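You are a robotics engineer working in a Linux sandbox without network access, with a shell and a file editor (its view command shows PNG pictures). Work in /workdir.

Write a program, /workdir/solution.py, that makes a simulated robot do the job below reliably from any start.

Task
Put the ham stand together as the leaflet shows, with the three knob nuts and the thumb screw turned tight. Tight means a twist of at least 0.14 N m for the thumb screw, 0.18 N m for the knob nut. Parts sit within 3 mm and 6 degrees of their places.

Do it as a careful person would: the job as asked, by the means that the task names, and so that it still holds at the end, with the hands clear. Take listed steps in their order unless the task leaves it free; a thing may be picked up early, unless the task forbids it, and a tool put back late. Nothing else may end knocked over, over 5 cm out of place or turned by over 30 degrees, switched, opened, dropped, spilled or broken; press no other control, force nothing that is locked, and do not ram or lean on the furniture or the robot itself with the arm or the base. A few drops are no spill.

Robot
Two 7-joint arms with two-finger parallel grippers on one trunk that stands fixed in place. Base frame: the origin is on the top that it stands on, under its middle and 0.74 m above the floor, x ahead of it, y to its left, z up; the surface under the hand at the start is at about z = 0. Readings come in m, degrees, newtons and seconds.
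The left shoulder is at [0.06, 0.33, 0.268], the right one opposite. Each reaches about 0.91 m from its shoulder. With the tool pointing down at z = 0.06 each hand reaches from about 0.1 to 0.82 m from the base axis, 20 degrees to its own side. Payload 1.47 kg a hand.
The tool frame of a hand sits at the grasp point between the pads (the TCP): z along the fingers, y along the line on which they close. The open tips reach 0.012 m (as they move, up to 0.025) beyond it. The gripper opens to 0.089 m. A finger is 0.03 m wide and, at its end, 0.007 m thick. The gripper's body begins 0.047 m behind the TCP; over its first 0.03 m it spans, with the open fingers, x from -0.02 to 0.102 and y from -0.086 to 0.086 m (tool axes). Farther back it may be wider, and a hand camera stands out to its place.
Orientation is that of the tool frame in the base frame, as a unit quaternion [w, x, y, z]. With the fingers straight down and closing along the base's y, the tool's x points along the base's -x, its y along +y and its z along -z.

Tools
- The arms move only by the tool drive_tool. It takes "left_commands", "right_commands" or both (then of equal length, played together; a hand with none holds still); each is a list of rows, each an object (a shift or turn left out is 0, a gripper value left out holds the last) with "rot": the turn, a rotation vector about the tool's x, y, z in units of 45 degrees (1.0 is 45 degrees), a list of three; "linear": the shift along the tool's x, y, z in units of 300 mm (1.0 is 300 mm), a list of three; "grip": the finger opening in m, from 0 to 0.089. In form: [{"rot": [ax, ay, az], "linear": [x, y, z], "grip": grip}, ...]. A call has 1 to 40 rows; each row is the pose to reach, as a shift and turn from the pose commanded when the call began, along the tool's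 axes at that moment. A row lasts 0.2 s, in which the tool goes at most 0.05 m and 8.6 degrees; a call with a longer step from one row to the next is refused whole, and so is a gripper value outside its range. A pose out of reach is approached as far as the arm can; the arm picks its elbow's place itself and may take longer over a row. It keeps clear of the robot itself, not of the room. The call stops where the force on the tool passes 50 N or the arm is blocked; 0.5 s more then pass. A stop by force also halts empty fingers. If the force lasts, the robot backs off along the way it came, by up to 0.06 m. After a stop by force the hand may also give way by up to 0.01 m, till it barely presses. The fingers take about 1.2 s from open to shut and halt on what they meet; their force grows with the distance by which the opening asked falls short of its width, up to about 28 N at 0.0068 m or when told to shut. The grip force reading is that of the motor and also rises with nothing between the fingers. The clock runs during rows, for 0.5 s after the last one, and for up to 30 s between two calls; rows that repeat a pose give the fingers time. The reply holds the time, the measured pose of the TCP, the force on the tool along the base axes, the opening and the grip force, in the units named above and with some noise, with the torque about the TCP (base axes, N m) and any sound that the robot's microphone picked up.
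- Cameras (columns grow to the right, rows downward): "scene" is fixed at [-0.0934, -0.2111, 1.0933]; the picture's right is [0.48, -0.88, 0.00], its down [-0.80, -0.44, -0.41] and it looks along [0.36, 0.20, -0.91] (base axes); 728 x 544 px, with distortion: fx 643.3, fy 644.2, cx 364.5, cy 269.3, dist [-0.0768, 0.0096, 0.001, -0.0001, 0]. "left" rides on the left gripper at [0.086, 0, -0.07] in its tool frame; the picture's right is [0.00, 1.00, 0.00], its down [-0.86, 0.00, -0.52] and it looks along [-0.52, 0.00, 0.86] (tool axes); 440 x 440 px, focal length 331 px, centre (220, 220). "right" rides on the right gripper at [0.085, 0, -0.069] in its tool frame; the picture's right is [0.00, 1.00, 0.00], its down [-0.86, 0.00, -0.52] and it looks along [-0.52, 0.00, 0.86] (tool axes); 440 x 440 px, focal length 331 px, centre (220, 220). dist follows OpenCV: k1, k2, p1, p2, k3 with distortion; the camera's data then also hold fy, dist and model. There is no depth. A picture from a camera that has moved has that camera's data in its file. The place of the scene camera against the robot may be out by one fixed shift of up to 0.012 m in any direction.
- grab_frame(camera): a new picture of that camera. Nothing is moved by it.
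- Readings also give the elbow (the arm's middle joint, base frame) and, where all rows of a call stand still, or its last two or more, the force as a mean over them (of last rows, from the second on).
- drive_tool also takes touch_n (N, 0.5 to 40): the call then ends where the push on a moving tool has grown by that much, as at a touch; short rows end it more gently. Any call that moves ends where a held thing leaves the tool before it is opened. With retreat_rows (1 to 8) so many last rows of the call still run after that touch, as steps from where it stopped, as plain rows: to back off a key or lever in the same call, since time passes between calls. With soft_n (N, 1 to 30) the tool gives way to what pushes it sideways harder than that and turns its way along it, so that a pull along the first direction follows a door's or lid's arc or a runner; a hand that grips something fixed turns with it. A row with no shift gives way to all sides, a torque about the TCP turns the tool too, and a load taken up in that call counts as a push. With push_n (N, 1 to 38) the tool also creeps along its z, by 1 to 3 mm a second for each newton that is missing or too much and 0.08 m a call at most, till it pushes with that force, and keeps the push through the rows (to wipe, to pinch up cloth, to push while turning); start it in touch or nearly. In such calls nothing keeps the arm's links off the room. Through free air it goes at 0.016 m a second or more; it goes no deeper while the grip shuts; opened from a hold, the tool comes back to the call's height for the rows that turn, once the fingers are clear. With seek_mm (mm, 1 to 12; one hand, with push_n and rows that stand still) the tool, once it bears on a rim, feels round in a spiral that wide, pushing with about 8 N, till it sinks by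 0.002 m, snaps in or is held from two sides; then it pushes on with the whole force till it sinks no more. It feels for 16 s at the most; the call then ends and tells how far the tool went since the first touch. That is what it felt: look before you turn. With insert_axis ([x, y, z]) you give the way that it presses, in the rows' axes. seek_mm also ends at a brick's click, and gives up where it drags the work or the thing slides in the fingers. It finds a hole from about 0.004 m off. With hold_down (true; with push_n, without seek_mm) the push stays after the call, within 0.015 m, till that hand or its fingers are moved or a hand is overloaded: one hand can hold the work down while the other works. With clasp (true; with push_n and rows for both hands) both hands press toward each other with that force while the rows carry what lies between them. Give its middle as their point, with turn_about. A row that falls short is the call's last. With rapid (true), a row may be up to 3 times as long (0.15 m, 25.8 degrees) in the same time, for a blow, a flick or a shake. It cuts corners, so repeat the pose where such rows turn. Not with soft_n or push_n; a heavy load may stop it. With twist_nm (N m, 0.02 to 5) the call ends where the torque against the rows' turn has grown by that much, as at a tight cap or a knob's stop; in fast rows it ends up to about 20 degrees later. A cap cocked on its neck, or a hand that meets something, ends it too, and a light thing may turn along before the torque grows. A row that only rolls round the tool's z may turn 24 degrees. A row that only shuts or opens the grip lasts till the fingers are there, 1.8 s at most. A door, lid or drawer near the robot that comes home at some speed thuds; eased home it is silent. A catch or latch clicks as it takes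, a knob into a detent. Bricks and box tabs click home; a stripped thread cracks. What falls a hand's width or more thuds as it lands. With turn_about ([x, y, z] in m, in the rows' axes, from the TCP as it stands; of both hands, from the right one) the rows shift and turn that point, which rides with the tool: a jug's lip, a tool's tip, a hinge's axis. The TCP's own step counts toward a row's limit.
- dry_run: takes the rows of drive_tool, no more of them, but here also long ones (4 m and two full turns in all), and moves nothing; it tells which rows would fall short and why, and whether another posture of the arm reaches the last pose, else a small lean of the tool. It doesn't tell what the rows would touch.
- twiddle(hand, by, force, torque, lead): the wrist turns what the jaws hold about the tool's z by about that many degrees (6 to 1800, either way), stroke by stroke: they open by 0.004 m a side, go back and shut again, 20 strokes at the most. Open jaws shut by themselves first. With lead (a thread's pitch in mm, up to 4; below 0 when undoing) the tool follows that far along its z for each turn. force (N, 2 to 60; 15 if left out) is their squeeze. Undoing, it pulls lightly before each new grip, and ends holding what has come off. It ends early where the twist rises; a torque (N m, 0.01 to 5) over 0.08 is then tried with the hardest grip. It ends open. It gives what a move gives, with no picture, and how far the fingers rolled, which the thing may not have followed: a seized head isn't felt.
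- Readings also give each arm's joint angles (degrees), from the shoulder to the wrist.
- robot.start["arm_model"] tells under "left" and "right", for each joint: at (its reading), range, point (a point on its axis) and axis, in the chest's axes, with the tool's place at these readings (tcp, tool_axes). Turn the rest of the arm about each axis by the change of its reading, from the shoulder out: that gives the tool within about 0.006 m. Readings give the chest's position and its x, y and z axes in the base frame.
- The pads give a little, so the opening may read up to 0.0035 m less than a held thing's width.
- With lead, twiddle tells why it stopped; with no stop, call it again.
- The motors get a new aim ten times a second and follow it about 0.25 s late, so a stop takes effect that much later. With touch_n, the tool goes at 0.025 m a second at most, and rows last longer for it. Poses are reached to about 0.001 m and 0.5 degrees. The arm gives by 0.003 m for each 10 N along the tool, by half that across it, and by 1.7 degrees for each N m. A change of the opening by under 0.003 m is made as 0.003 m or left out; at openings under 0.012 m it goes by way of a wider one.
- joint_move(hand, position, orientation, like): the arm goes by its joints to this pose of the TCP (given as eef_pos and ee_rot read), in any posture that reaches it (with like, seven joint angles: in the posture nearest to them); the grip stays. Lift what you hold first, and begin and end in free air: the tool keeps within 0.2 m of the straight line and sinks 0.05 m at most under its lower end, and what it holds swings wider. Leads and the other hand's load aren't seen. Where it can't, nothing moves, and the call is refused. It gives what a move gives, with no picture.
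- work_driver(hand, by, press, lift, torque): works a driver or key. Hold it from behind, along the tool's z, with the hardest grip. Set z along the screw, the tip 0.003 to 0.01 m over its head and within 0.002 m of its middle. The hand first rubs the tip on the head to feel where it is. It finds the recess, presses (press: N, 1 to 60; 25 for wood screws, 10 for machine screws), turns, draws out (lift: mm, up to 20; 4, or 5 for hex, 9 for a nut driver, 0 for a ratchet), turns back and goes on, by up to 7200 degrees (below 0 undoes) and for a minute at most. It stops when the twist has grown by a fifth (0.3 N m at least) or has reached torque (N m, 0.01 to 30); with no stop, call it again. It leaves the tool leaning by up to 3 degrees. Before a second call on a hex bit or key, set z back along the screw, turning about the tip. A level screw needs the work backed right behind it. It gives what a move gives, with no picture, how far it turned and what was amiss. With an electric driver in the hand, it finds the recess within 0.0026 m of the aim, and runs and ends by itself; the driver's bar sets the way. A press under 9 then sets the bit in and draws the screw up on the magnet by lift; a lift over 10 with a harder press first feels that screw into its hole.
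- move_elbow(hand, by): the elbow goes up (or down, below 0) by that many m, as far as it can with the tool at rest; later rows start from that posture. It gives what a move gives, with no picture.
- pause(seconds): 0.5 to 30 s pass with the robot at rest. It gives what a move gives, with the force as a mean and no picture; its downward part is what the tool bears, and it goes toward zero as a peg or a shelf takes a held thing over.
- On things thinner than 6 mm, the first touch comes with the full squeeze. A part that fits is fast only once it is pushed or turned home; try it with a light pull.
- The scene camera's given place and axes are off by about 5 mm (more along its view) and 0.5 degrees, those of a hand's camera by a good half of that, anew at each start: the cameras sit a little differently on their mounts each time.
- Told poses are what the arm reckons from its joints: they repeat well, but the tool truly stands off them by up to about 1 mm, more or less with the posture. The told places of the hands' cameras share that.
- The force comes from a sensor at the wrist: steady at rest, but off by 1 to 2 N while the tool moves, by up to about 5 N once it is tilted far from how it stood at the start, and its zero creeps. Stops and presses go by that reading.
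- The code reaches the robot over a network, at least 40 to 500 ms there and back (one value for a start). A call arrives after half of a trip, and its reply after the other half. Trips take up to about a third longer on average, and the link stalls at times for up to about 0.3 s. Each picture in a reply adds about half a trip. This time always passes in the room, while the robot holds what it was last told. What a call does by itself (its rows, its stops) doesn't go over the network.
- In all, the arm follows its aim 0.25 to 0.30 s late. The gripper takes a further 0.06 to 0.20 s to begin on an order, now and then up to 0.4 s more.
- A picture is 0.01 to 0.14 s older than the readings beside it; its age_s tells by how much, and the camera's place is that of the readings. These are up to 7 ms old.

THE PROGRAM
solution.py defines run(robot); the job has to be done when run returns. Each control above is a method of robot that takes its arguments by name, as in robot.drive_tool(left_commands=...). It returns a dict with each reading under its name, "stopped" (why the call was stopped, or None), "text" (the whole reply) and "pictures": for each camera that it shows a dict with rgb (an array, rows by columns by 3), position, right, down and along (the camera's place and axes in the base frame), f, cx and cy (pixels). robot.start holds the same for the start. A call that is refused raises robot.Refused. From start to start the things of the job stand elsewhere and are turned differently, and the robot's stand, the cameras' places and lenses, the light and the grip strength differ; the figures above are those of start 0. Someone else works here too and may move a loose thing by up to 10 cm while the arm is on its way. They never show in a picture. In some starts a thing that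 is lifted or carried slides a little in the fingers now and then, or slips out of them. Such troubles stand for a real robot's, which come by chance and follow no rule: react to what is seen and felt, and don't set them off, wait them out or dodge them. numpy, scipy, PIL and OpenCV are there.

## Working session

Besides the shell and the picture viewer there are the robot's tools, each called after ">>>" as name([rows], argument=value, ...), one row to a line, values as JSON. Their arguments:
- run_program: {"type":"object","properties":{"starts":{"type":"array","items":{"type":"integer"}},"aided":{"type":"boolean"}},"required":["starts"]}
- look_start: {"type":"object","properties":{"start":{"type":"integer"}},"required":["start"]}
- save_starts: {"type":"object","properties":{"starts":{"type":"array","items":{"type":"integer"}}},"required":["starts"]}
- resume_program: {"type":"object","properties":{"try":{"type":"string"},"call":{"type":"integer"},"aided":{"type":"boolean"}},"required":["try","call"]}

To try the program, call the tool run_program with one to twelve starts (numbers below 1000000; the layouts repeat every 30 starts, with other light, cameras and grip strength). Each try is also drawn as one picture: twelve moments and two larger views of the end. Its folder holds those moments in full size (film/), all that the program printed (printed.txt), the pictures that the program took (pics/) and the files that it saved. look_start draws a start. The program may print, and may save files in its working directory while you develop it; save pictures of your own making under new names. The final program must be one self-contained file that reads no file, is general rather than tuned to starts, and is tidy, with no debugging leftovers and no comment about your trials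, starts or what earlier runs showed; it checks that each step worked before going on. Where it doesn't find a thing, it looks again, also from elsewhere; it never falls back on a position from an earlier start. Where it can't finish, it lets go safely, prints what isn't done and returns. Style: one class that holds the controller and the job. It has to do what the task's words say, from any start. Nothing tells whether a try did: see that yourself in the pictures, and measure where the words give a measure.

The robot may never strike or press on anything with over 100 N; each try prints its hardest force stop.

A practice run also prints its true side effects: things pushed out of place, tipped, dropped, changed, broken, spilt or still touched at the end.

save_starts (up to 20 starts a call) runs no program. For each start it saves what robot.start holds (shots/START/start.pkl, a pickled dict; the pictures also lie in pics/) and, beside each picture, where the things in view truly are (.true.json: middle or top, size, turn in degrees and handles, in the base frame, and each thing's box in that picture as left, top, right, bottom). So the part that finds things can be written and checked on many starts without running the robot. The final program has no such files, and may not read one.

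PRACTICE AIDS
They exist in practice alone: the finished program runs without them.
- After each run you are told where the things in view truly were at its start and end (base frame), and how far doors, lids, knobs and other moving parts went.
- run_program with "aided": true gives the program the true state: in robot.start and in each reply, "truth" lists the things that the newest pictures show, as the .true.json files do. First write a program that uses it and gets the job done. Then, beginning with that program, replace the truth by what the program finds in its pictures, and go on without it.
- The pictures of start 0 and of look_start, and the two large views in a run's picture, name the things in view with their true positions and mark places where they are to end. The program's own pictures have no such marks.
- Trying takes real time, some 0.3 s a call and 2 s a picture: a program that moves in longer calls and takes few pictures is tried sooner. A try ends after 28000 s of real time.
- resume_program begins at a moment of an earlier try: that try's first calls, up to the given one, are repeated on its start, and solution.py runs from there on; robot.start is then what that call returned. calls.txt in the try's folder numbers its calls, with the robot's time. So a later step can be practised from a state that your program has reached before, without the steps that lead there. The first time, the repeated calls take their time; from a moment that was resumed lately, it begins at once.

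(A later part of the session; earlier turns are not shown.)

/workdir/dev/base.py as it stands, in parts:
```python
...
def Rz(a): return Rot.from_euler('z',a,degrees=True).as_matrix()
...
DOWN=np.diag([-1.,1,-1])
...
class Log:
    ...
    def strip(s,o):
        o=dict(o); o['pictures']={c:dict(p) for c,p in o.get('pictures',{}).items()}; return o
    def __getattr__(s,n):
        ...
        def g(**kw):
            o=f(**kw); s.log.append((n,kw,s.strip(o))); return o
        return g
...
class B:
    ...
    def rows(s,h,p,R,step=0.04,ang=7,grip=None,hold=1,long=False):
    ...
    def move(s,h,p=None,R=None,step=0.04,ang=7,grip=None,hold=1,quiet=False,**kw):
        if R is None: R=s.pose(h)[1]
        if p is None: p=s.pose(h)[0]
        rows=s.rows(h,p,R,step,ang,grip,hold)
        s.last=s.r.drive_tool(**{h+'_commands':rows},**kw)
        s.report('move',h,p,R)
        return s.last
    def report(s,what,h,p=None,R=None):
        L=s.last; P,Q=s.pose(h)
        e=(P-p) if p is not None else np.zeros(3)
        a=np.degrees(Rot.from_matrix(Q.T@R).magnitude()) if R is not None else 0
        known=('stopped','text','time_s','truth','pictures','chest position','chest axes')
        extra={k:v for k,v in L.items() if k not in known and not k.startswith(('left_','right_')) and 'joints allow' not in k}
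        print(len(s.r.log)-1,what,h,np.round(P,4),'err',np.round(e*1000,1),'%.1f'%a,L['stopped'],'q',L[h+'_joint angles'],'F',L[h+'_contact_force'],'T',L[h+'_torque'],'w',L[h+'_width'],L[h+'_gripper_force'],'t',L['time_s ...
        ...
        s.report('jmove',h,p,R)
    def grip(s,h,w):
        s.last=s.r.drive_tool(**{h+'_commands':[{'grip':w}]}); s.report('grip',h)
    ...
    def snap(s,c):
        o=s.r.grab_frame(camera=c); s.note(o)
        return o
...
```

```bash
cd /workdir; cat > dev/meas.py <<'E'
# dev only: measure part dimensions by bundle adjustment on edges
import numpy as np, cv2, json, glob, sys, pickle
from scipy.spatial.transform import Rotation as Rot
from types import SimpleNamespace as NS
np.set_printoptions(precision=4,suppress=True,linewidth=200)
def pose(x=0,y=0,z=0,yaw=0):
    T=np.eye(4); T[:3,:3]=Rot.from_euler('z',yaw,degrees=True).as_matrix(); T[:3,3]=x,y,z; return T
def load(f):
    j=json.load(open(f[:-4]+'.json')); im=cv2.imread(f)[:,:,::-1]
    T=np.eye(4); T[:3,:3]=Rot.from_matrix(np.array([j['right'],j['down'],j['along']]).T).as_matrix(); T[:3,3]=j['position']
    return NS(name=f,hand='left' if 'left' in f else 'right',T=T,f=j['f'],c=j['cx']-0.5,rgb=im,img=cv2.GaussianBlur(np.sqrt(im.astype(np.float32)*255),(0,0),0.6))
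def seg(a,b,n=10):
    a,b=np.array(a,float),np.array(b,float); s=(np.arange(n)+.5)/n*0.9+0.05
    return np.hstack([a+s[:,None]*(b-a),np.tile((b-a)/np.linalg.norm(b-a),(n,1))])
def loop(P,n=10): return np.vstack([seg(P[i],P[(i+1)%len(P)],n) for i in range(len(P))])
def rect(w,l,z,x=0,y=0,n=10): return loop([[x-w/2,y-l/2,z],[x+w/2,y-l/2,z],[x+w/2,y+l/2,z],[x-w/2,y+l/2,z]],n)
def circ(d,x,y,z,n=16,axis='z'):
    a=np.arange(n)/n*2*np.pi; c,s,o=np.cos(a),np.sin(a),0*a
    if axis=='z': return np.c_[x+d/2*c,y+d/2*s,z+o,-s,c,o]
    return np.c_[x+o,y+d/2*c,z+d/2*s,o,-s,c]
def box(w,l,z0,z1,x=0,y=0): return (np.array([x-w/2,y-l/2,z0]),np.array([x+w/2,y+l/2,z1]))
def hidden(P,C,boxes):
    h=np.zeros(len(P),bool)
    for lo,hi in boxes:
        d=C-P; d[np.abs(d)<1e-9]=1e-9
        t0=(lo+2e-4-P)/d; t1=(hi-2e-4-P)/d
        h|=(np.minimum(t0,t1).max(1)<np.maximum(t0,t1).min(1))&(np.maximum(t0,t1).min(1)>0)
    return h
def corr(c):
    T=np.eye(4); T[:3,:3]=Rot.from_rotvec(c[3:]).as_matrix(); T[:3,3]=c[:3]; return T
def proj(v,Tc,P):
    p=(P-Tc[:3,3])@Tc[:3,:3]; return p[:,:2]/p[:,2:]*v.f+v.c
def fingers(u): return (u[:,1]>268)&(np.abs(u[:,0]-220)>105)
def match(v,Tc,X,E,boxes,r):
    P=E[:,:3]@X[:3,:3].T+X[:3,3]; D=E[:,3:]@X[:3,:3].T
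    u=proj(v,Tc,P); t=proj(v,Tc,P+D*1e-4)-u; ln=np.linalg.norm(t,axis=1); t/=ln[:,None]; n=np.c_[-t[:,1],t[:,0]]
    C=X[:3,:3].T@(Tc[:3,3]-X[:3,3])
    ok=~hidden(E[:,:3].copy(),C,boxes)&(u>8).all(1)&(u<432).all(1)&~fingers(u)&(((P-Tc[:3,3])@Tc[:3,2])>0.03)
    i=np.where(ok)[0]
    if len(i)<3: return i[:0],n[:0],np.zeros(0)
    s=np.arange(-r-1,r+1.01,0.25)
    g=0
    for k in(-1,0,1):
        q=(u[i,None]+s[None,:,None]*n[i,None]+k*t[i,None]).astype(np.float32)
        g=g+cv2.remap(v.img,q[...,0],q[...,1],cv2.INTER_CUBIC)/3
    m=np.linalg.norm(g[:,4:]-g[:,:-4],axis=2); s=s[2:-2]
    pk=np.zeros_like(m,bool); pk[:,1:-1]=(m[:,1:-1]>=m[:,2:])&(m[:,1:-1]>m[:,:-2])
    sc=np.where(pk,m*np.exp(-.5*(s/r)**2),0); b=sc.argmax(1); a=np.arange(len(i)); good=sc[a,b]>5
    b=np.clip(b,1,len(s)-2); y0,y1,y2=m[a,b-1],m[a,b],m[a,b+1]
    off=s[b]+0.25*np.clip(.5*(y0-y2)/np.minimum(y0-2*y1+y2,-1e-6),-1,1)
    d=(n[i]*u[i]).sum(1)+off
    return i[good],n[i][good],d[good]
def solve(bodies,par,free,radii=(6,4,3,2,2,1.5,1.5),prior={}):
    """bodies: list of (name,builder,views)"""
    def cam(p,v): return v.T@corr(np.array([p[v.hand+str(k)] for k in range(6)]))
    def X(p,n): return pose(p[n+'X'],p[n+'Y'],p.get(n+'Z',0),np.degrees(p[n+'A']))
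    for r in radii:
        M=[]
        for n,b,vs in bodies:
            E,bx=b(par)
            M.append([match(v,cam(par,v),X(par,n),E,bx,r) for v in vs])
        def res(p):
            out=[]
            for (n,b,vs),ms in zip(bodies,M):
                E,_=b(p); x=X(p,n); P=E[:,:3]@x[:3,:3].T+x[:3,3]
                for v,(i,nn,d) in zip(vs,ms): out.append((proj(v,cam(p,v),P[i])*nn).sum(1)-d)
            return np.concatenate(out)
        for it in range(3):
            r0=res(par); J=np.stack([(res({**par,k:par[k]+1e-6})-r0)/1e-6 for k in free],1)
            w=1/(1+(r0/(r/2.5))**2)
            H=J.T@(J*w[:,None])+np.eye(len(free))*1e4
            dx=np.linalg.solve(H,-J.T@(w*r0))
            for k,d in zip(free,dx): par[k]+=d
    print('n',len(r0),'med',np.median(np.abs(r0)))
    print(' '.join(f'{k}={par[k]*1000:.2f}' for k in free))
    return cam,X
def draw(bodies,par,cam,X,out,k=3,size=130,cols=5):
    ims=[]
    for n,b,vs in bodies:
        E,bx=b(par); x=X(par,n)
        for v in vs:
            Tc=cam(par,v); C=x[:3,:3].T@(Tc[:3,3]-x[:3,3]); P=E[:,:3]@x[:3,:3].T+x[:3,3]
            u=proj(v,Tc,P)[~hidden(E[:,:3].copy(),C,bx)]
            im=cv2.resize(np.ascontiguousarray(v.rgb[:,:,::-1]),None,fx=k,fy=k,interpolation=cv2.INTER_CUBIC)
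            for p in u: cv2.circle(im,tuple(np.round(((p+.5)*k-.5)*16).astype(int)),16,(255,0,255),-1,cv2.LINE_AA,4)
            c=np.clip((u.min(0)+u.max(0))/2,size/2,440-size/2); a=((c-size/2)*k).astype(int)
            ims.append(im[a[1]:a[1]+size*k,a[0]:a[0]+size*k])
    while len(ims)%cols: ims.append(ims[0]*0)
    cv2.imwrite(out,np.vstack([np.hstack(ims[i:i+cols]) for i in range(0,len(ims),cols)]))
def V(*ids,run='runs/004_start9'): return [load(glob.glob(f'{run}/pics/{i:03d}_[lr]*.png')[0]) for i in ids]
E
cat > dev/m1.py <<'E'
from meas import *
def board(p):
    t=p['bt']
    E=np.vstack([rect(p['bl'],p['bw'],t,n=30),rect(p['rw'],p['rl'],t,x=p['rx'])])
    return E,[box(.38,.17,0,t)]
def column(p):
    t=p['ct']
    E=np.vstack([rect(p['cw'],p['cl'],t,n=20),rect(p['co'],p['co'],p['ch']),rect(p['ci'],p['ci'],p['ch']),circ(p['cd'],0,p['cy'],t),circ(p['cd'],0,-p['cy'],t)])
    return E,[box(p['cw'],p['cl'],0,t),box(p['co'],p['co'],0,p['ch'])]
def arm(p):
    return np.vstack([rect(p['ao'],p['ao'],p['ah']),rect(p['ai'],p['ai'],p['ah'])]),[]
def rack(p):
    return rect(p['kl'],p['kw'],p['kh'],n=20),[box(.024,.024,0,.13,x=-.05),box(.078,.022,0,.12,x=.035)]
def hoop(p):
    E=[circ(p['ho'],s*p['hw']/2,0,p['hz'],32,'x') for s in(-1,1)]+[circ(p['hi'],s*p['hw']/2,0,p['hz'],32,'x') for s in(-1,1)]
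    E+=[rect(p['hw'],p['hb'],p['hh']),circ(p['hd'],0,0,p['hh'])]
    return np.vstack(E),[]
def nut(p):
    a=np.arange(48)/48*2*np.pi; f=lambda a:np.c_[(p['nr']+p['na']*np.cos(6*a))*np.cos(a),(p['nr']+p['na']*np.cos(6*a))*np.sin(a),0*a+p['nh']]
    t=f(a+1e-4)-f(a); t/=np.linalg.norm(t,axis=1)[:,None]
    return np.vstack([np.c_[f(a),t],circ(p['nd'],0,0,p['nh'])]),[]
par={f'{h}{k}':0. for h in('left','right') for k in range(6)}
par.update(bl=.38,bw=.17,bt=.022,rw=.058,rl=.112,rx=-.04,boardX=.278,boardY=.17,boardA=-np.pi/2)
par.update(cw=.05,cl=.156,ct=.005,co=.032,ci=.024,ch=.085,cd=.01,cy=.06,colX=.472,colY=.442,colA=np.radians(129))
par.update(ao=.022,ai=.015,ah=.129,armX=.255,armY=.525,armA=0)
par.update(kl=.17,kw=.06,kh=.03,rackX=.3,rackY=.525,rackA=0)
par.update(ho=.078,hi=.068,hw=.022,hz=.072,hb=.026,hh=.12,hd=.008,hoopX=.34,hoopY=.525,hoopA=-np.pi/2)
par.update(nr=.0145,na=.001,nh=.019,nd=.0085,nutX=.444,nutY=.06,nutA=np.radians(162))
B=[('board',board,V(81,84,88,91,98,102,109,113,116,123)),('col',column,V(7,11,14,17,24,28,38)),('arm',arm,V(45,48,52,55,62))]
L=['left%d'%k for k in range(6)]
P=lambda *ns:[n+k for n in ns for k in 'XYA']
solve(B,par,L+P('board','col','arm')+['bt','rx'],radii=(10,8,6,4))
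cam,X=solve(B,par,L+P('board','col','arm')+'bt bl bw rx rw rl cw cl ct co ci ch cd cy ao ai ah'.split())
B2=[('rack',rack,V(45,48,52,55,62,69,72)),('hoop',hoop,V(45,48,52,55,62,69,72)),('nut',nut,V(130,133,140,147))]
solve(B2,par,P('rack','hoop','nut')+'kl kw kh ho hi hw hz hb hh hd nr na nh nd'.split(),radii=(10,8,6,4,3,2,2))
draw(B[:1],par,cam,X,'tmp/a.png',k=1,size=440,cols=4)
draw(B[1:]+B2,par,cam,X,'tmp/b.png',k=2,size=190,cols=5)
pickle.dump(par,open('tmp/par.pkl','wb'))
E
python3 dev/m1.py
```

```text
n 2830 med 0.32964439760928954
left0=-1.78 left1=0.35 left2=-3.55 left3=-1.84 left4=-0.68 left5=6.49 boardX=278.60 boardY=170.83 boardA=-1573.34 colX=473.01 colY=442.45 colA=2256.15 armX=255.96 armY=525.42 armA=2.82 bt=26.67 rx=-44.74
n 2815 med 0.20472716188655227
left0=-1.76 left1=0.12 left2=-3.68 left3=-1.53 left4=-0.76 left5=6.58 boardX=278.62 boardY=170.75 boardA=-1573.38 colX=473.03 colY=442.57 colA=2255.67 armX=255.80 armY=525.46 armA=3.85 bt=26.19 bl=380.66 bw=170.48 rx=-44.99 rw=58.31 rl=112.31 cw=49.91 cl=156.26 ct=4.67 co=29.86 ci=23.04 ch=84.83 cd=8.68 cy=60.10 ao=22.17 ai=14.80 ah=128.39
n 1688 med 0.42499989767285484
rackX=305.86 rackY=525.57 rackA=0.76 hoopX=340.94 hoopY=525.58 hoopA=-1571.71 nutX=445.13 nutY=60.61 nutA=2834.36 kl=170.41 kw=60.55 kh=31.38 ho=76.74 hi=74.11 hw=22.51 hz=75.92 hb=25.98 hh=119.75 hd=8.20 nr=14.85 na=-1.05 nh=17.78 nd=6.78
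```

View /workdir/tmp/b.png

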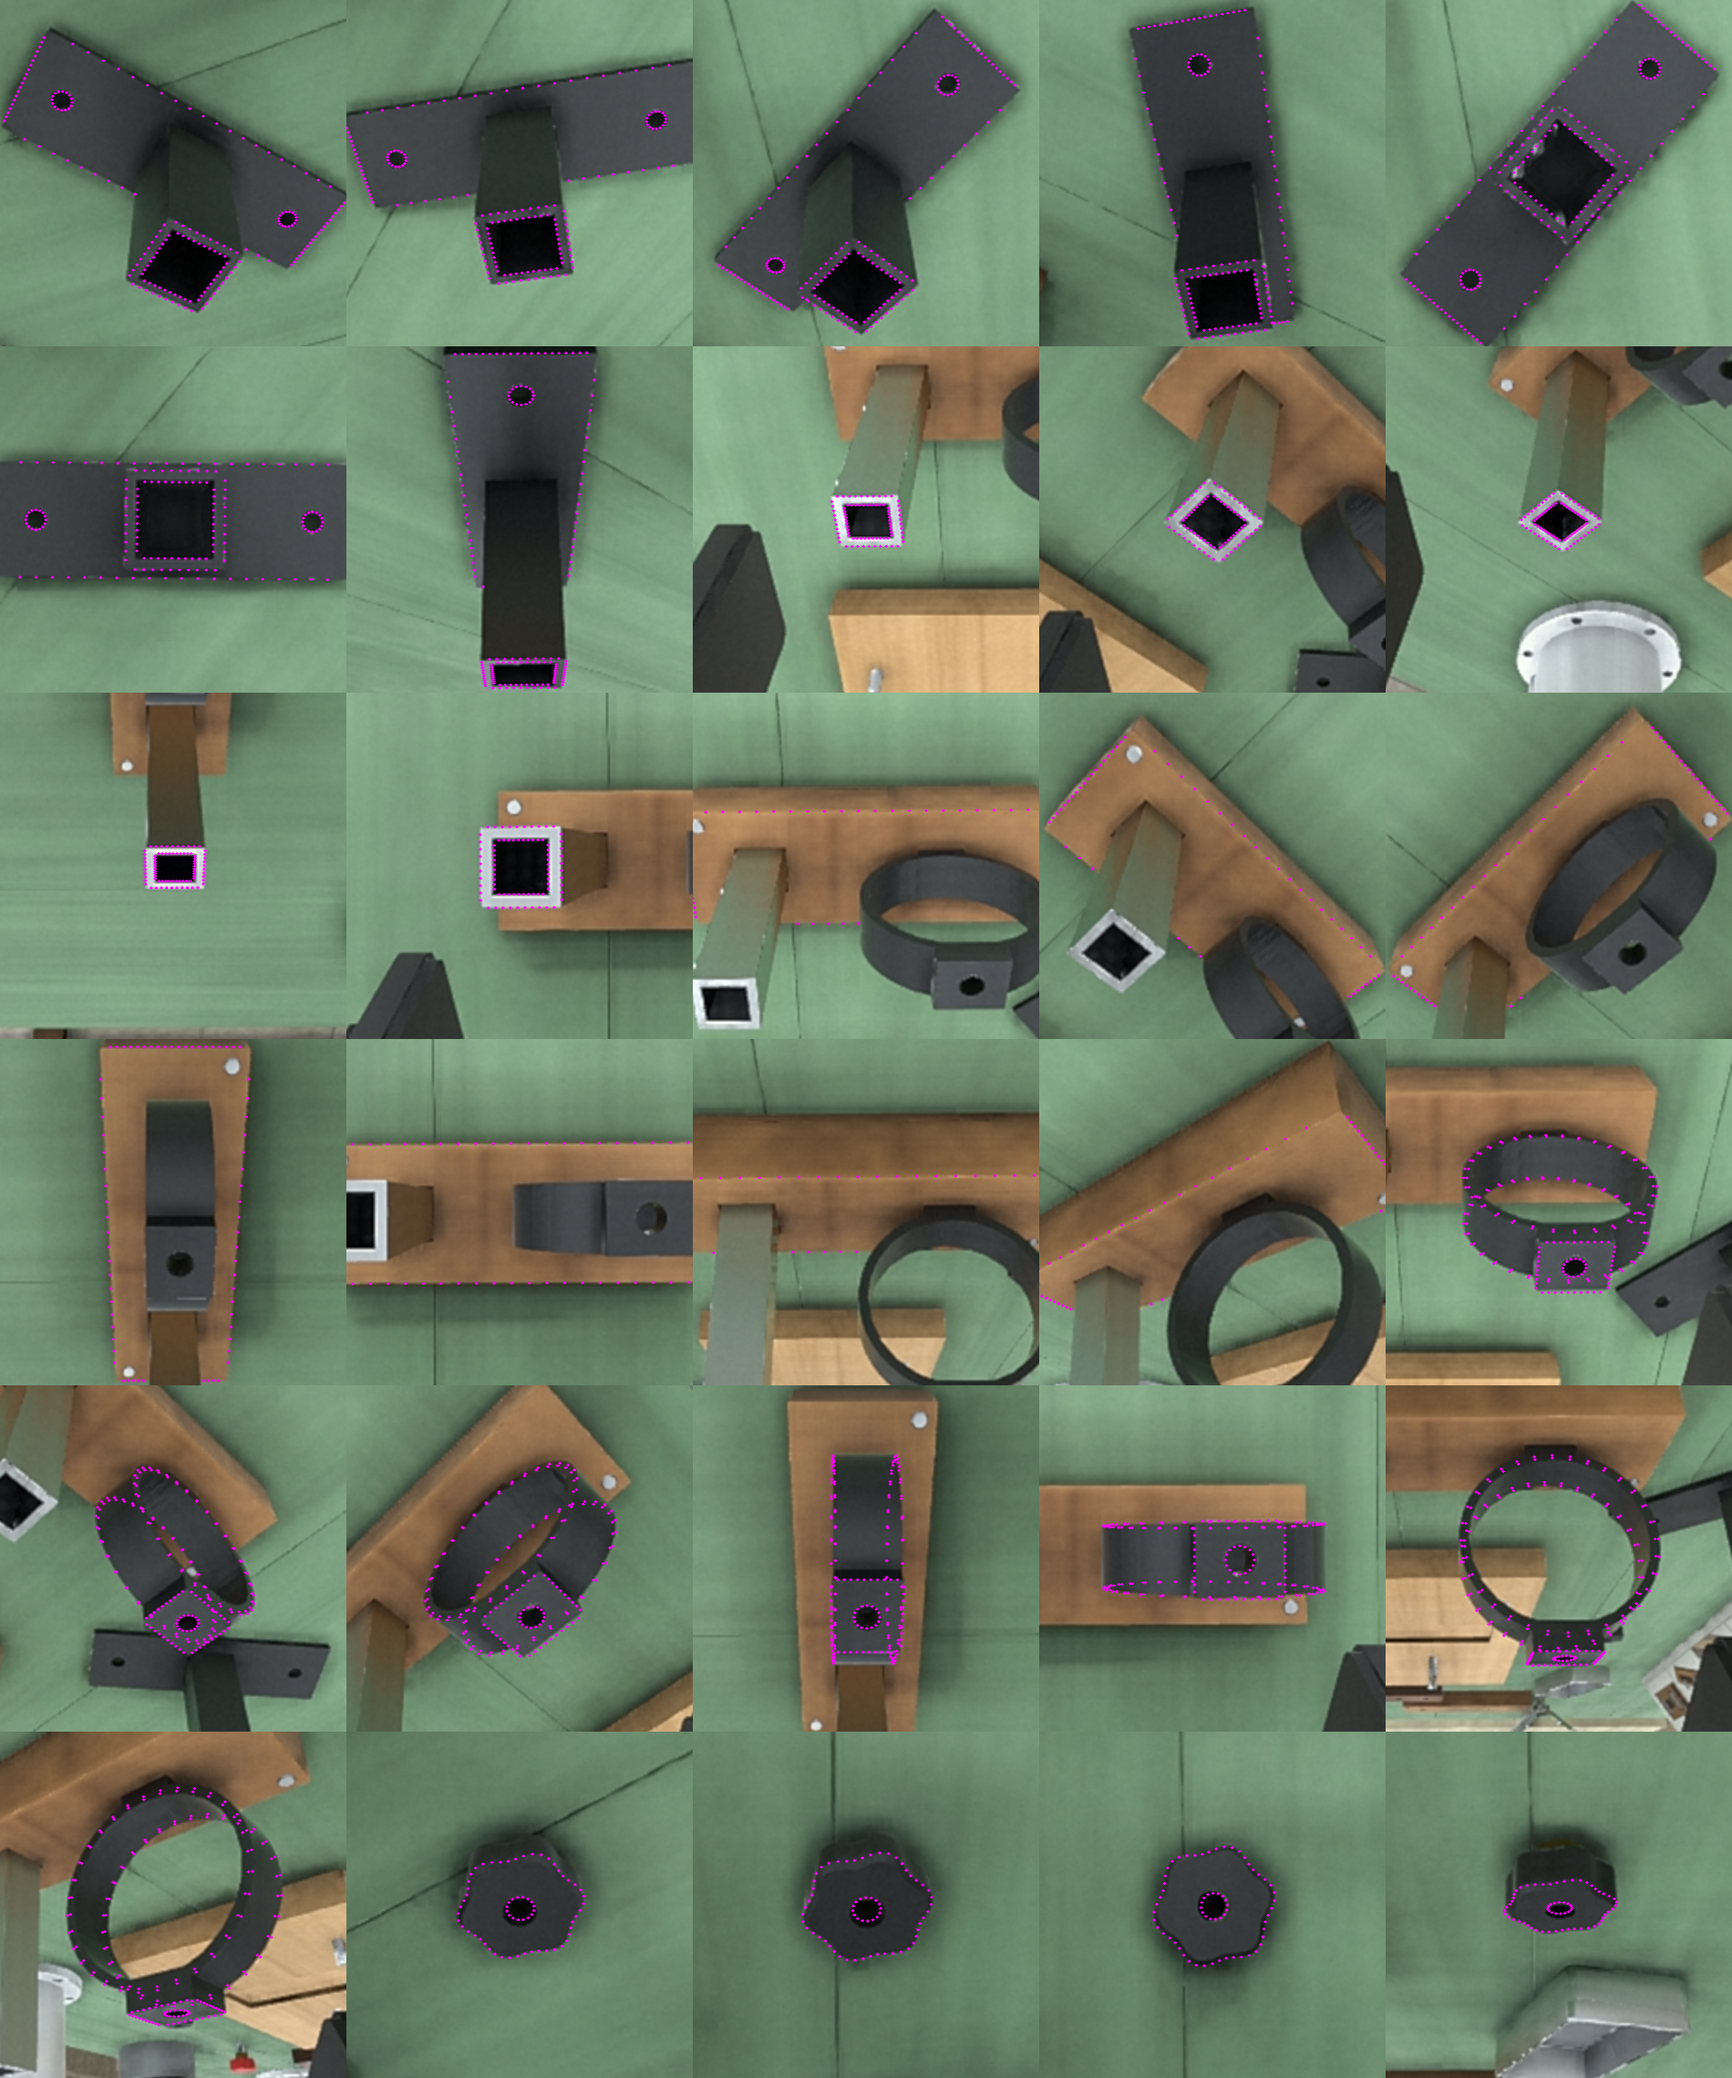

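```bash
cd /workdir; cat > dev/m2.py <<'E'
from meas import *
par=pickle.load(open('tmp/par.pkl','rb'))
def block(p):
    t=p['qh']
    return np.vstack([rect(p['ql'],p['qw'],t,n=20)]+[circ(p['qd%d'%i],p['qx%d'%i],0,t) for i in range(3)]),[]
def dish(p):
    return np.vstack([rect(p['dw'],p['dl'],p['dh'],n=20)]),[]
def cradle(p):
    w=p['vw']/2; pr=[(-p['vy1'],p['vz1']),(-p['vy0'],p['vz0']),(p['vy0'],p['vz0']),(p['vy1'],p['vz1'])]
    E=[seg([s*w,*pr[i]],[s*w,*pr[i+1]]) for s in(-1,1) for i in range(3)]+[seg([-w,*q],[w,*q]) for q in pr]
    return np.vstack(E),[]
def tray(p):
    t=p['th']
    return np.vstack([rect(p['tl'],p['tw'],t,n=20)]+[circ(p['td%d'%i],p['tx%d'%i],0,t) for i in range(2)]),[]
def screw(p):
    a=np.arange(48)/48*2*np.pi; f=lambda a:np.c_[(p['sr']+p['sa']*np.cos(6*a))*np.cos(a),(p['sr']+p['sa']*np.cos(6*a))*np.sin(a),0*a+p['sh']]
    t=f(a+1e-4)-f(a); t/=np.linalg.norm(t,axis=1)[:,None]
    return np.c_[f(a),t],[]
par.update(qh=.02,ql=.15,qw=.05,qd0=.009,qd1=.009,qd2=.013,qx0=-.05,qx1=-.01,qx2=.045,blkX=.208,blkY=-.159,blkA=np.radians(179))
par.update(dw=.056,dl=.11,dh=.024,dishX=.458,dishY=-.081,dishA=np.radians(161))
par.update(vw=.044,vy0=.013,vz0=.031,vy1=.047,vz1=.061,crX=.44,crY=-.248,crA=np.radians(113))
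par.update(th=.03,tl=.2,tw=.06,td0=.013,td1=.009,tx0=.035,tx1=-.07,trayX=.32,trayY=-.235,trayA=0.)
par.update(sr=.0155,sa=-.001,sh=.038,scX=.104,scY=-.038,scA=np.radians(-78))
B=[('blk',block,V(206,209,212,215,222,244,248,251)),('dish',dish,V(189,192,196,199)),('cr',cradle,V(156,160,163,166,173,179,183))]
L=['right%d'%k for k in range(6)]
P=lambda *ns:[n+k for n in ns for k in 'XYA']
solve(B[:2],par,L+P('blk','dish')+['qx0','qx1','qx2'],radii=(10,8,6,4))
solve(B[2:],par,P('cr')+'vy0 vz0 vy1'.split(),radii=(10,8,6,4))
cam,X=solve(B,par,L+P('blk','dish','cr')+'qh ql qw qd0 qd1 qd2 qx0 qx1 qx2 dw dl dh vw vy0 vz0 vy1 vz1'.split())
def ground(v,u,z):
    T=cam(par,v); d=T[:3,:3]@np.r_[(np.array(u)-v.c)/v.f,1]; return T[:3,3]+d*(z-T[2,3])/d[2]
v=V(251)[0]; k=440/431.3
for u in [(1085-862.5,1869-1725),(1083-862.5,1991-1725),(1036-862.5,1760-1725),(1049-862.5,2017-1725),(1118-862.5,2017-1725)]: print(ground(v,np.array(u)*k,.03))
B2=[('tray',tray,V(244,248,251,156,163,166)),('sc',screw,V(228,231,238))]
solve(B2,par,P('tray','sc')+'th tl tw td0 td1 tx0 tx1 sr sa sh'.split(),radii=(14,12,10,8,6,4,3,2,2))
draw(B[2:]+B2[1:],par,cam,X,'tmp/b.png',k=2,size=210,cols=4)
draw(B2[:1],par,cam,X,'tmp/a.png',k=1,size=440,cols=3)
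pickle.dump(par,open('tmp/par2.pkl','wb'))
# studs by triangulation of clicked centres
def crop(v,P,k=6,s=50):
    u=proj(v,cam(par,v),np.array([P]))[0]; a=np.clip(np.round(u-s/2).astype(int),0,440-s)
    im=cv2.resize(np.ascontiguousarray(v.rgb[a[1]:a[1]+s,a[0]:a[0]+s,::-1]),None,fx=k,fy=k,interpolation=cv2.INTER_CUBIC)
    return im,a
xb=X(par,'board'); rows=[]
for (x,y,top,d),ids in [((-.135,.06,.044,.008),(81,88,98,102)),((.035,0,.058,.008),(109,113,116,123)),((.075,0,.038,.008),(109,113,116,123))]:
    r=[]
    for v in V(*ids):
        im,a=crop(v,xb[:3,:3]@[x,y,(top+.026)/2]+xb[:3,3],k=5,s=70)
        for z in(.026,top):
            Pp=circ(d,x,y,z)[:,:3]@xb[:3,:3].T+xb[:3,3]
            for p in proj(v,cam(par,v),Pp): cv2.circle(im,tuple(np.round(((p-a+.5)*5-.5)*16).astype(int)),16,(255,0,255),-1,cv2.LINE_AA,4)
        r.append(im)
    rows.append(np.hstack(r))
cv2.imwrite('tmp/c.png',np.vstack(rows))
E
python3 dev/m2.py
```

```text
n 1290 med 0.23401166376515903
right0=-2.21 right1=2.55 right2=0.04 right3=-0.25 right4=6.72 right5=2.29 blkX=207.20 blkY=-158.67 blkA=3128.25 dishX=457.54 dishY=-81.17 dishA=2805.82 qx0=-50.05 qx1=-9.90 qx2=45.13
n 695 med 0.33754948998674195
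crX=439.11 crY=-247.89 crA=1967.63 vy0=13.18 vz0=30.16 vy1=47.11
n 1981 med 0.19475228580222392
right0=-1.87 right1=1.78 right2=1.30 right3=-3.03 right4=5.58 right5=1.76 blkX=207.14 blkY=-158.79 blkA=3128.25 dishX=457.45 dishY=-81.20 dishA=2805.41 crX=439.02 crY=-248.04 crA=1967.56 qh=19.82 ql=149.77 qw=49.89 qd0=8.99 qd1=8.82 qd2=12.80 qx0=-49.91 qx1=-9.96 qx2=44.89 dw=55.18 dl=109.04 dh=23.45 vw=43.52 vy0=13.13 vz0=29.93 vy1=46.85 vz1=60.87
[ 0.3568 -0.2343  0.03  ]
[ 0.2549 -0.2342  0.03  ]
[ 0.4185 -0.2064  0.03  ]
[ 0.2263 -0.2055  0.03  ]
[ 0.2262 -0.2645  0.03  ]
n 634 med 0.22791433457521038
trayX=319.13 trayY=-234.82 trayA=-0.96 scX=102.91 scY=-38.30 scA=-1356.61 th=23.62 tl=199.67 tw=59.66 td0=13.72 td1=9.49 tx0=34.91 tx1=-70.02 sr=14.53 sa=-1.06 sh=37.81
```

View /workdir/tmp/b.png

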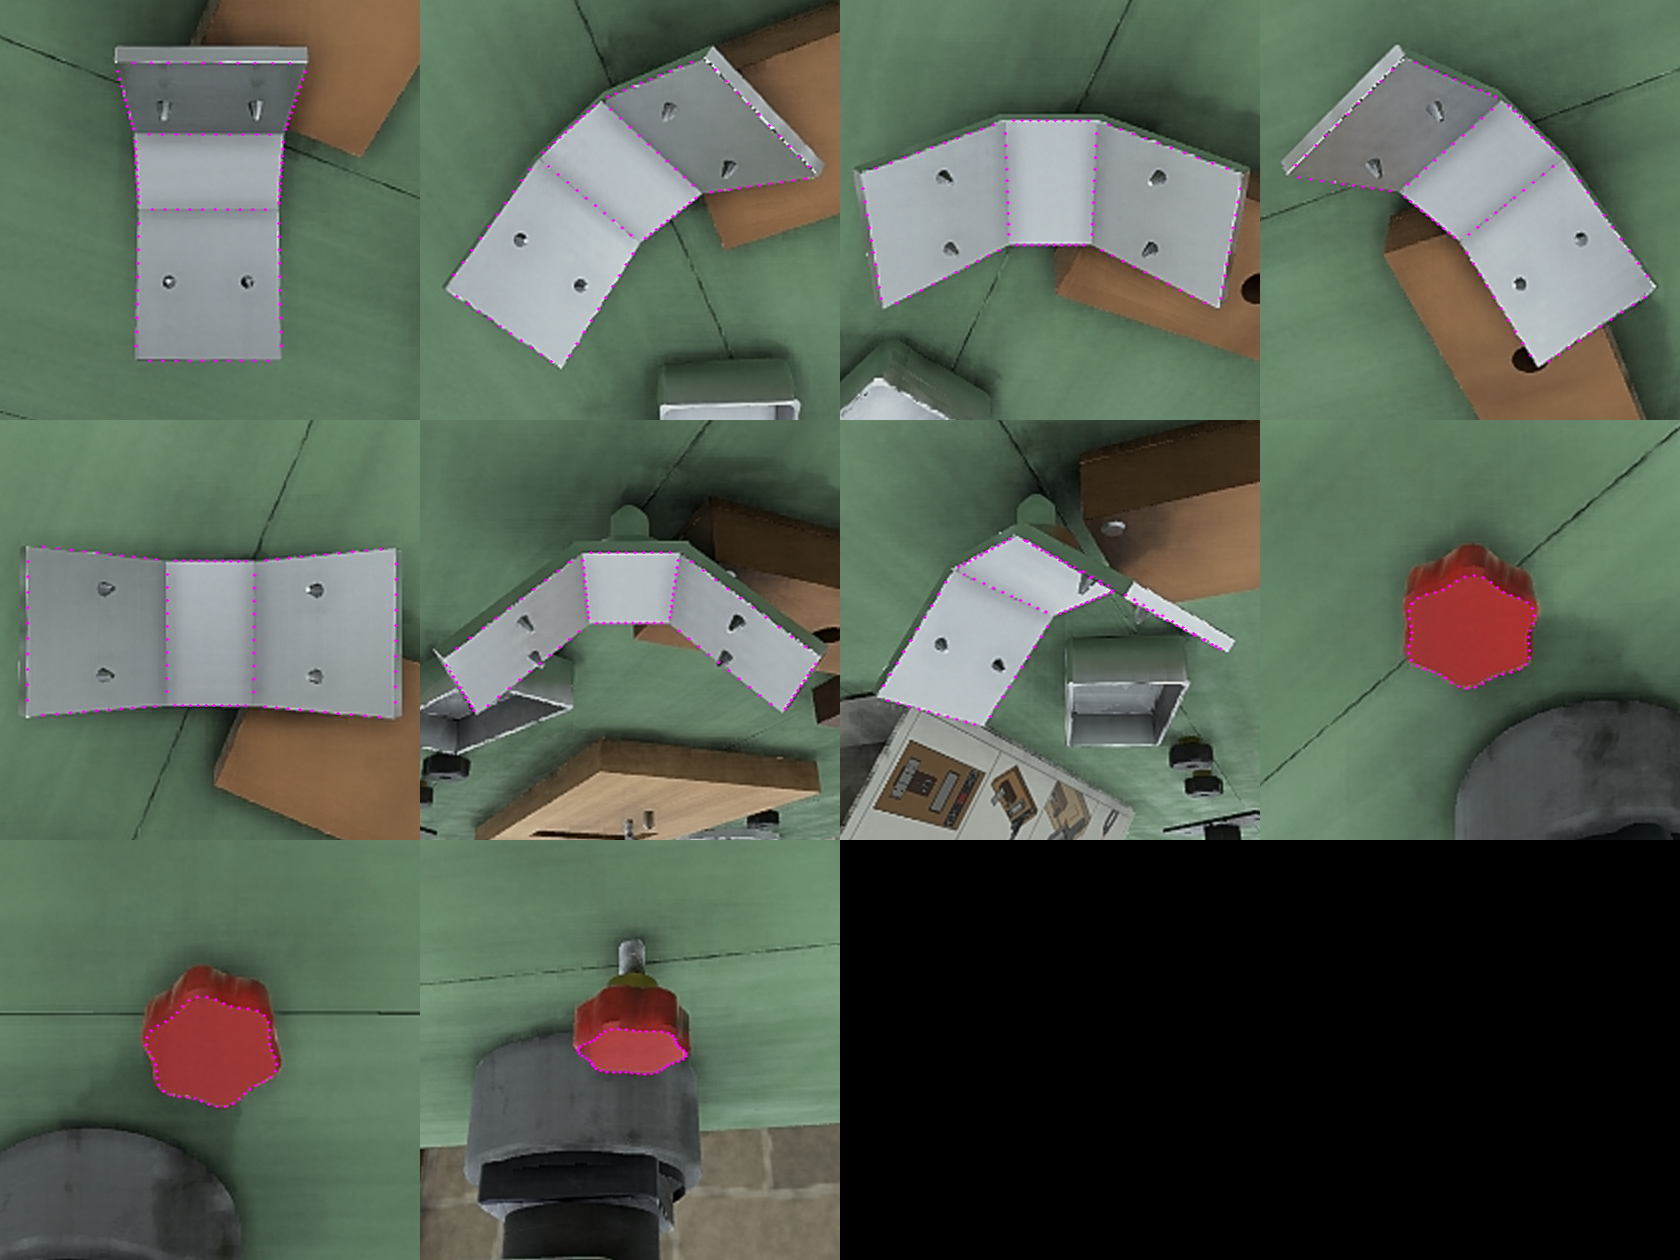

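View /workdir/tmp/c.png

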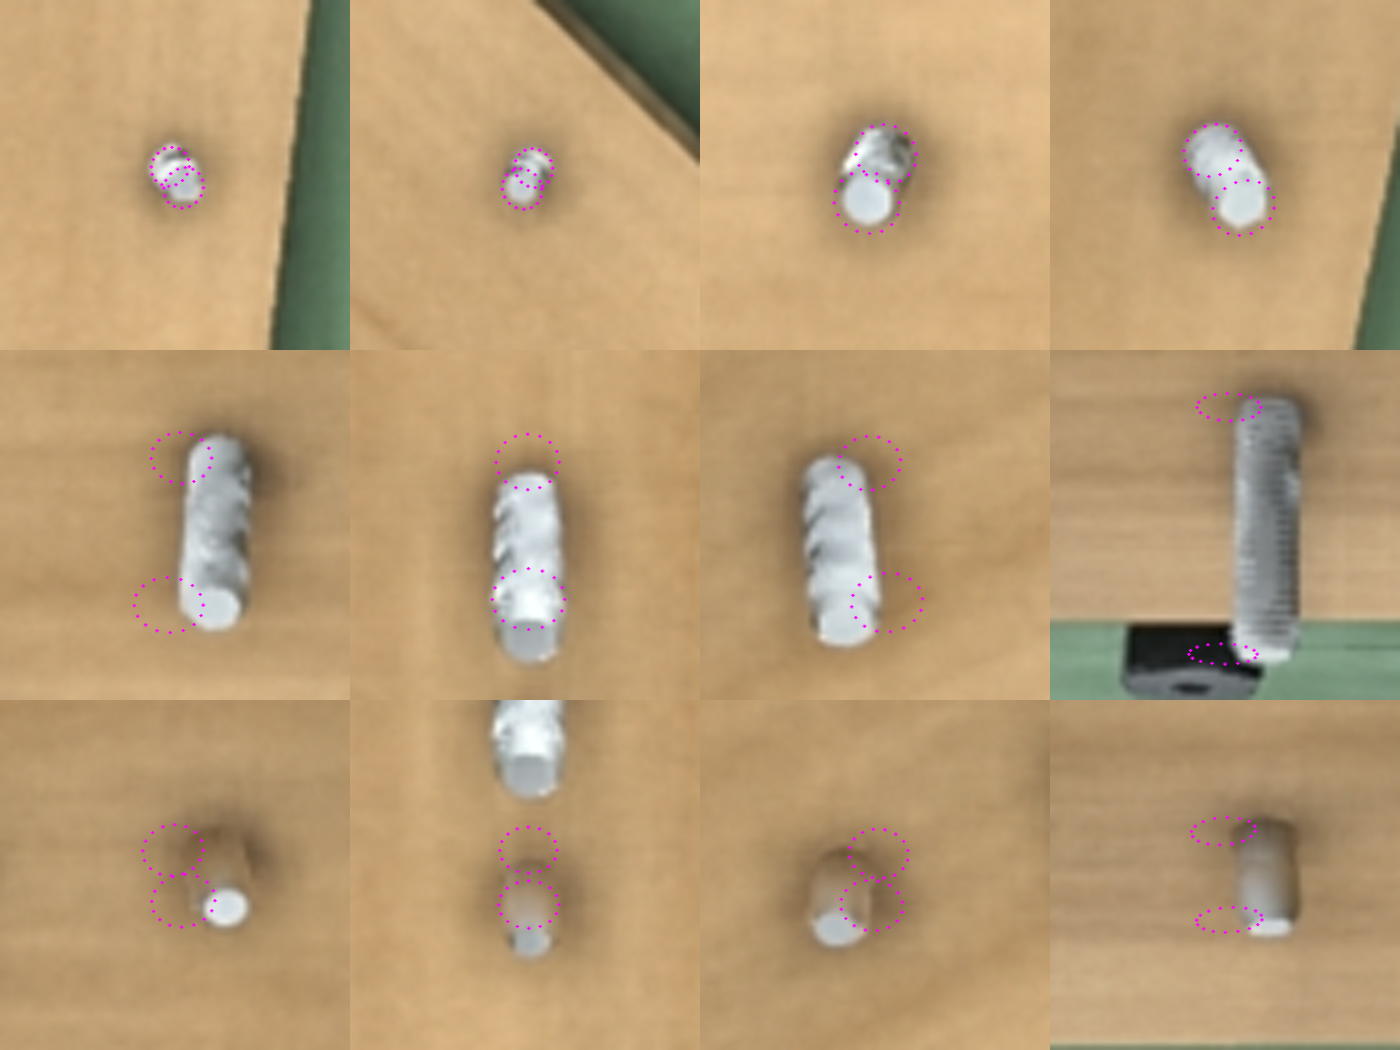

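```bash
cd /workdir; python3 - <<'E'
s=open('dev/base.py').read()
s=s.replace("o=f(**kw); s.log.append((n,kw,s.strip(o))); return o","t=time.time(); o=f(**kw); o['wall']=round(time.time()-t,1); s.log.append((n,kw,s.strip(o)))\n            if n in('dry_run','grab_frame'): print('  ',len(s.log)-1,n,o['wall'])\n            return o")
s=s.replace("    def grip(s,h,w):","    def call(s,n,h,**kw):\n        s.last=getattr(s.r,n)(hand=h,**kw); s.report(n,h)\n    def grip(s,h,w):")
open('dev/base.py','w').write(s)
E
cat > dev/e3.py <<'E'
def main(b):
    h='left'
    D=lambda y:Rz(y)@DOWN
    def fine(p,R,**k):
        b.move(h,p,R,hold=2,**k); b.move(h,p,R,hold=1)
    c=np.array([0.47303,0.44257,0]); cy=129.24-180
    b.move(h,c+[0,0,0.16],D(cy)); b.snap(h)
    fine(c+[0,0,0.082],D(cy),grip=0.05); b.snap(h)
    b.grip(h,0.02); b.snap(h)
    b.move(h,c+[0,0,0.16],D(cy)); b.snap(h)
    bo=np.array([0.27862,0.17075,0]); Rb=Rz(-90.15)
    t=bo+Rb@[-0.135,0,0]
    b.move(h,t+[0,0,0.16],D(-90.15))
    fine(t+[0,0,0.082+0.026+0.022],D(-90.15)); b.snap(h)
    b.move(h,t+[0,0,0.082+0.026-0.003],D(-90.15),step=0.004,touch_n=6); b.snap(h)
    b.grip(h,0.06); b.move(h,t+[0,0,0.2],D(-90.15)); b.snap(h)
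    n=np.array([0.44513,0.0606,0]); ny=162.4-300
    b.move(h,n+[0,0,0.2],D(ny))
    b.move(h,n+[0,0,0.1],D(ny)); b.snap(h)
    fine(n+[0,0,0.030],D(ny),grip=0.05); b.snap(h)
    b.grip(h,0.02); b.snap(h)
    b.move(h,n+[0,0,0.16],D(ny)); b.snap(h)
    s=bo+Rb@[-0.135,0.06,0]
    b.move(h,s+[0,0,0.16],D(-210))
    fine(s+[0,0,0.030+0.043+0.006],D(-210)); b.snap(h)
    b.move(h,s+[0,0,0.030+0.031],D(-210),step=0.003,touch_n=3); b.snap(h)
    print(b.last['text'])
    b.call('twiddle',h,by=360,lead=1.25,torque=0.25); b.snap(h); b.snap('scene')
    print(b.last['text'])
    print([t for t in b.truth.values() if 'nut' in t['name']])
    b.call('twiddle',h,by=720,lead=1.25,torque=0.25); b.snap(h); b.snap('scene')
    print(b.last['text'])
    print([t for t in b.truth.values() if 'nut' in t['name']])
E
cat dev/base.py dev/e3.py > solution.py
```

```text
(no output)
```

>>> run_program(starts=[9], aided=true)

```text
start 9: the program ran to its end; ended at 64 s after 40 calls; force stops 0; side effects: ham column is still touched; picture: runs/005_start9/film.png
truly, at the start (base frame, m): ham stand board middle [0.278, 0.17, 0.029], turned -90.0 degrees; column middle [0.472, 0.442, 0.043], turned 129.0 degrees; square arm middle [0.255, 0.525, 0.067], turned -90.0 degrees; hoop middle [0.34, 0.525, 0.063], turned -90.0 degrees; cradle block middle [0.208, -0.159, 0.01], turned 179.0 degrees; swivel cradle middle [0.44, -0.248, 0.031], turned 113.0 degrees; drip dish middle [0.458, -0.081, 0.012], turned 161.0 degrees; knob nut middle [0.126, 0.152, 0.01], turned 79.0 degrees; knob nut middle [0.451, 0.166, 0.01], turned -171.0 degrees; knob nut middle [0.444, 0.06, 0.01], turned 162.0 degrees; thumb screw middle [0.104, -0.038, 0.019], turned -78.0 degrees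; leaflet middle [0.65, 0.103, 0.133], turned -87.0 degrees
truly, at the end (base frame, m): ham stand board middle [0.277, 0.172, 0.029], turned -91.0 degrees; column middle [0.277, 0.313, 0.072], turned 89.0 degrees; cradle block middle [0.208, -0.159, 0.01], turned 179.0 degrees; swivel cradle middle [0.44, -0.248, 0.031], turned 113.0 degrees; drip dish middle [0.458, -0.081, 0.012], turned 161.0 degrees; knob nut middle [0.126, 0.152, 0.01], turned 79.0 degrees; knob nut middle [0.451, 0.166, 0.01], turned -171.0 degrees; knob nut middle [0.444, 0.06, 0.01], turned 162.0 degrees; thumb screw middle [0.104, -0.038, 0.019], turned -78.0 degrees; leaflet middle [0.65, 0.103, 0.133], turned -87.0 degrees
: [0.0158, 0.354, 0.561]
right_eef_pos: [0.4627, -0.0129, 0.2698]
right_ee_rot: [0.0, 0.0, 1.0, 0.0]
right_contact_force: [0.1, -0.2, 0.1]
right_mean force: [0.16, -0.16, 0.1]
right_torque: [0.03, 0.02, 0.01]
right_width: 0.0887
right_gripper_force: 0.0
right_joint angles: [29.2, 7.0, 9.6, 101.7, -1.3, 71.4, -140.8]
right_elbow: [0.132, -0.2801, 0.5529]
chest position: [0.0001, -0.0, 0.2678]
chest axes: [[1.0, 0.0, 0.0], [0.0, 1.0, 0.0], [0.0, 0.0, 1.0]]
fingers rolled: 99.0
strokes: 3
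stopped: the grip shut on nothing
[{'name': 'knob nut', 'centre': [0.126, 0.152, 0.01], 'size': [0.031, 0.031, 0.019], 'yaw': 79.0, 'tilt': 0, 'foot_top_z': [0.0, 0.019]}, {'name': 'knob nut', 'centre': [0.451, 0.166, 0.01], 'size': [0.031, 0.031, 0.019], 'yaw': -171.0, 'tilt': 0, 'foot_top_z': [0.0, 0.019]}, {'name': 'knob nut', 'centre': [0.444, 0.06, 0.01], 'size': [0.031, 0.031, 0.019], 'yaw': 162.0, 'tilt': 0, 'foot_top_z': [0.0, 0.019]}]
38 twiddle left [0.338  0.3045 0.0677] err [0. 0. 0.] 0.0 the jaws are shut, and hold nothing q [16.0, -19.4, -12.5, 166.5, -7.7, 32.7, -68.9] F [0.3, -0.4, 0.1] T [-0.02, 0.02, 0.03] w 0.0 23.0 t 64.1 {'fingers rolled': 0.0, 'strokes': 0, 'wall': 9.6}
   39 grab_frame 0.9
   40 grab_frame 1.8
time_s: 64.1
left_eef_pos: [0.338, 0.3045, 0.0677]
left_ee_rot: [-0.001, 0.768, -0.64, -0.001]
left_contact_force: [0.3, -0.4, 0.1]
left_mean force: [0.28, -0.39, 0.12]
left_torque: [-0.02, 0.02, 0.03]
left_width: 0.0
left_gripper_force: 23.0
left_joint angles: [16.0, -19.4, -12.5, 166.5, -7.7, 32.7, -68.9]
left_elbow: [0.0158, 0.354, 0.561]
right_eef_pos: [0.4628, -0.0129, 0.2698]
right_ee_rot: [0.0, 0.0, 1.0, 0.0]
right_contact_force: [0.0, -0.1, 0.0]
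right_mean force: [0.13, -0.15, 0.1]
right_torque: [0.02, 0.0, 0.0]
right_width: 0.0887
right_gripper_force: 0.1
right_joint angles: [29.2, 7.0, 9.6, 101.7, -1.3, 71.4, -140.8]
right_elbow: [0.132, -0.2801, 0.5529]
chest position: [0.0001, -0.0, 0.2678]
chest axes: [[1.0, 0.0, 0.0], [0.0, 1.0, 0.0], [0.0, 0.0, 1.0]]
fingers rolled: 0.0
strokes: 0
stopped: the jaws are shut, and hold nothing
[{'name': 'knob nut', 'centre': [0.126, 0.152, 0.01], 'size': [0.031, 0.031, 0.019], 'yaw': 79.0, 'tilt': 0, 'foot_top_z': [0.0, 0.019]}, {'name': 'knob nut', 'centre': [0.451, 0.166, 0.01], 'size': [0.031, 0.031, 0.019], 'yaw': -171.0, 'tilt': 0, 'foot_top_z': [0.0, 0.019]}, {'name': 'knob nut', 'centre': [0.444, 0.06, 0.01], 'size': [0.031, 0.031, 0.019], 'yaw': 162.0, 'tilt': 0, 'foot_top_z': [0.0, 0.019]}]
```

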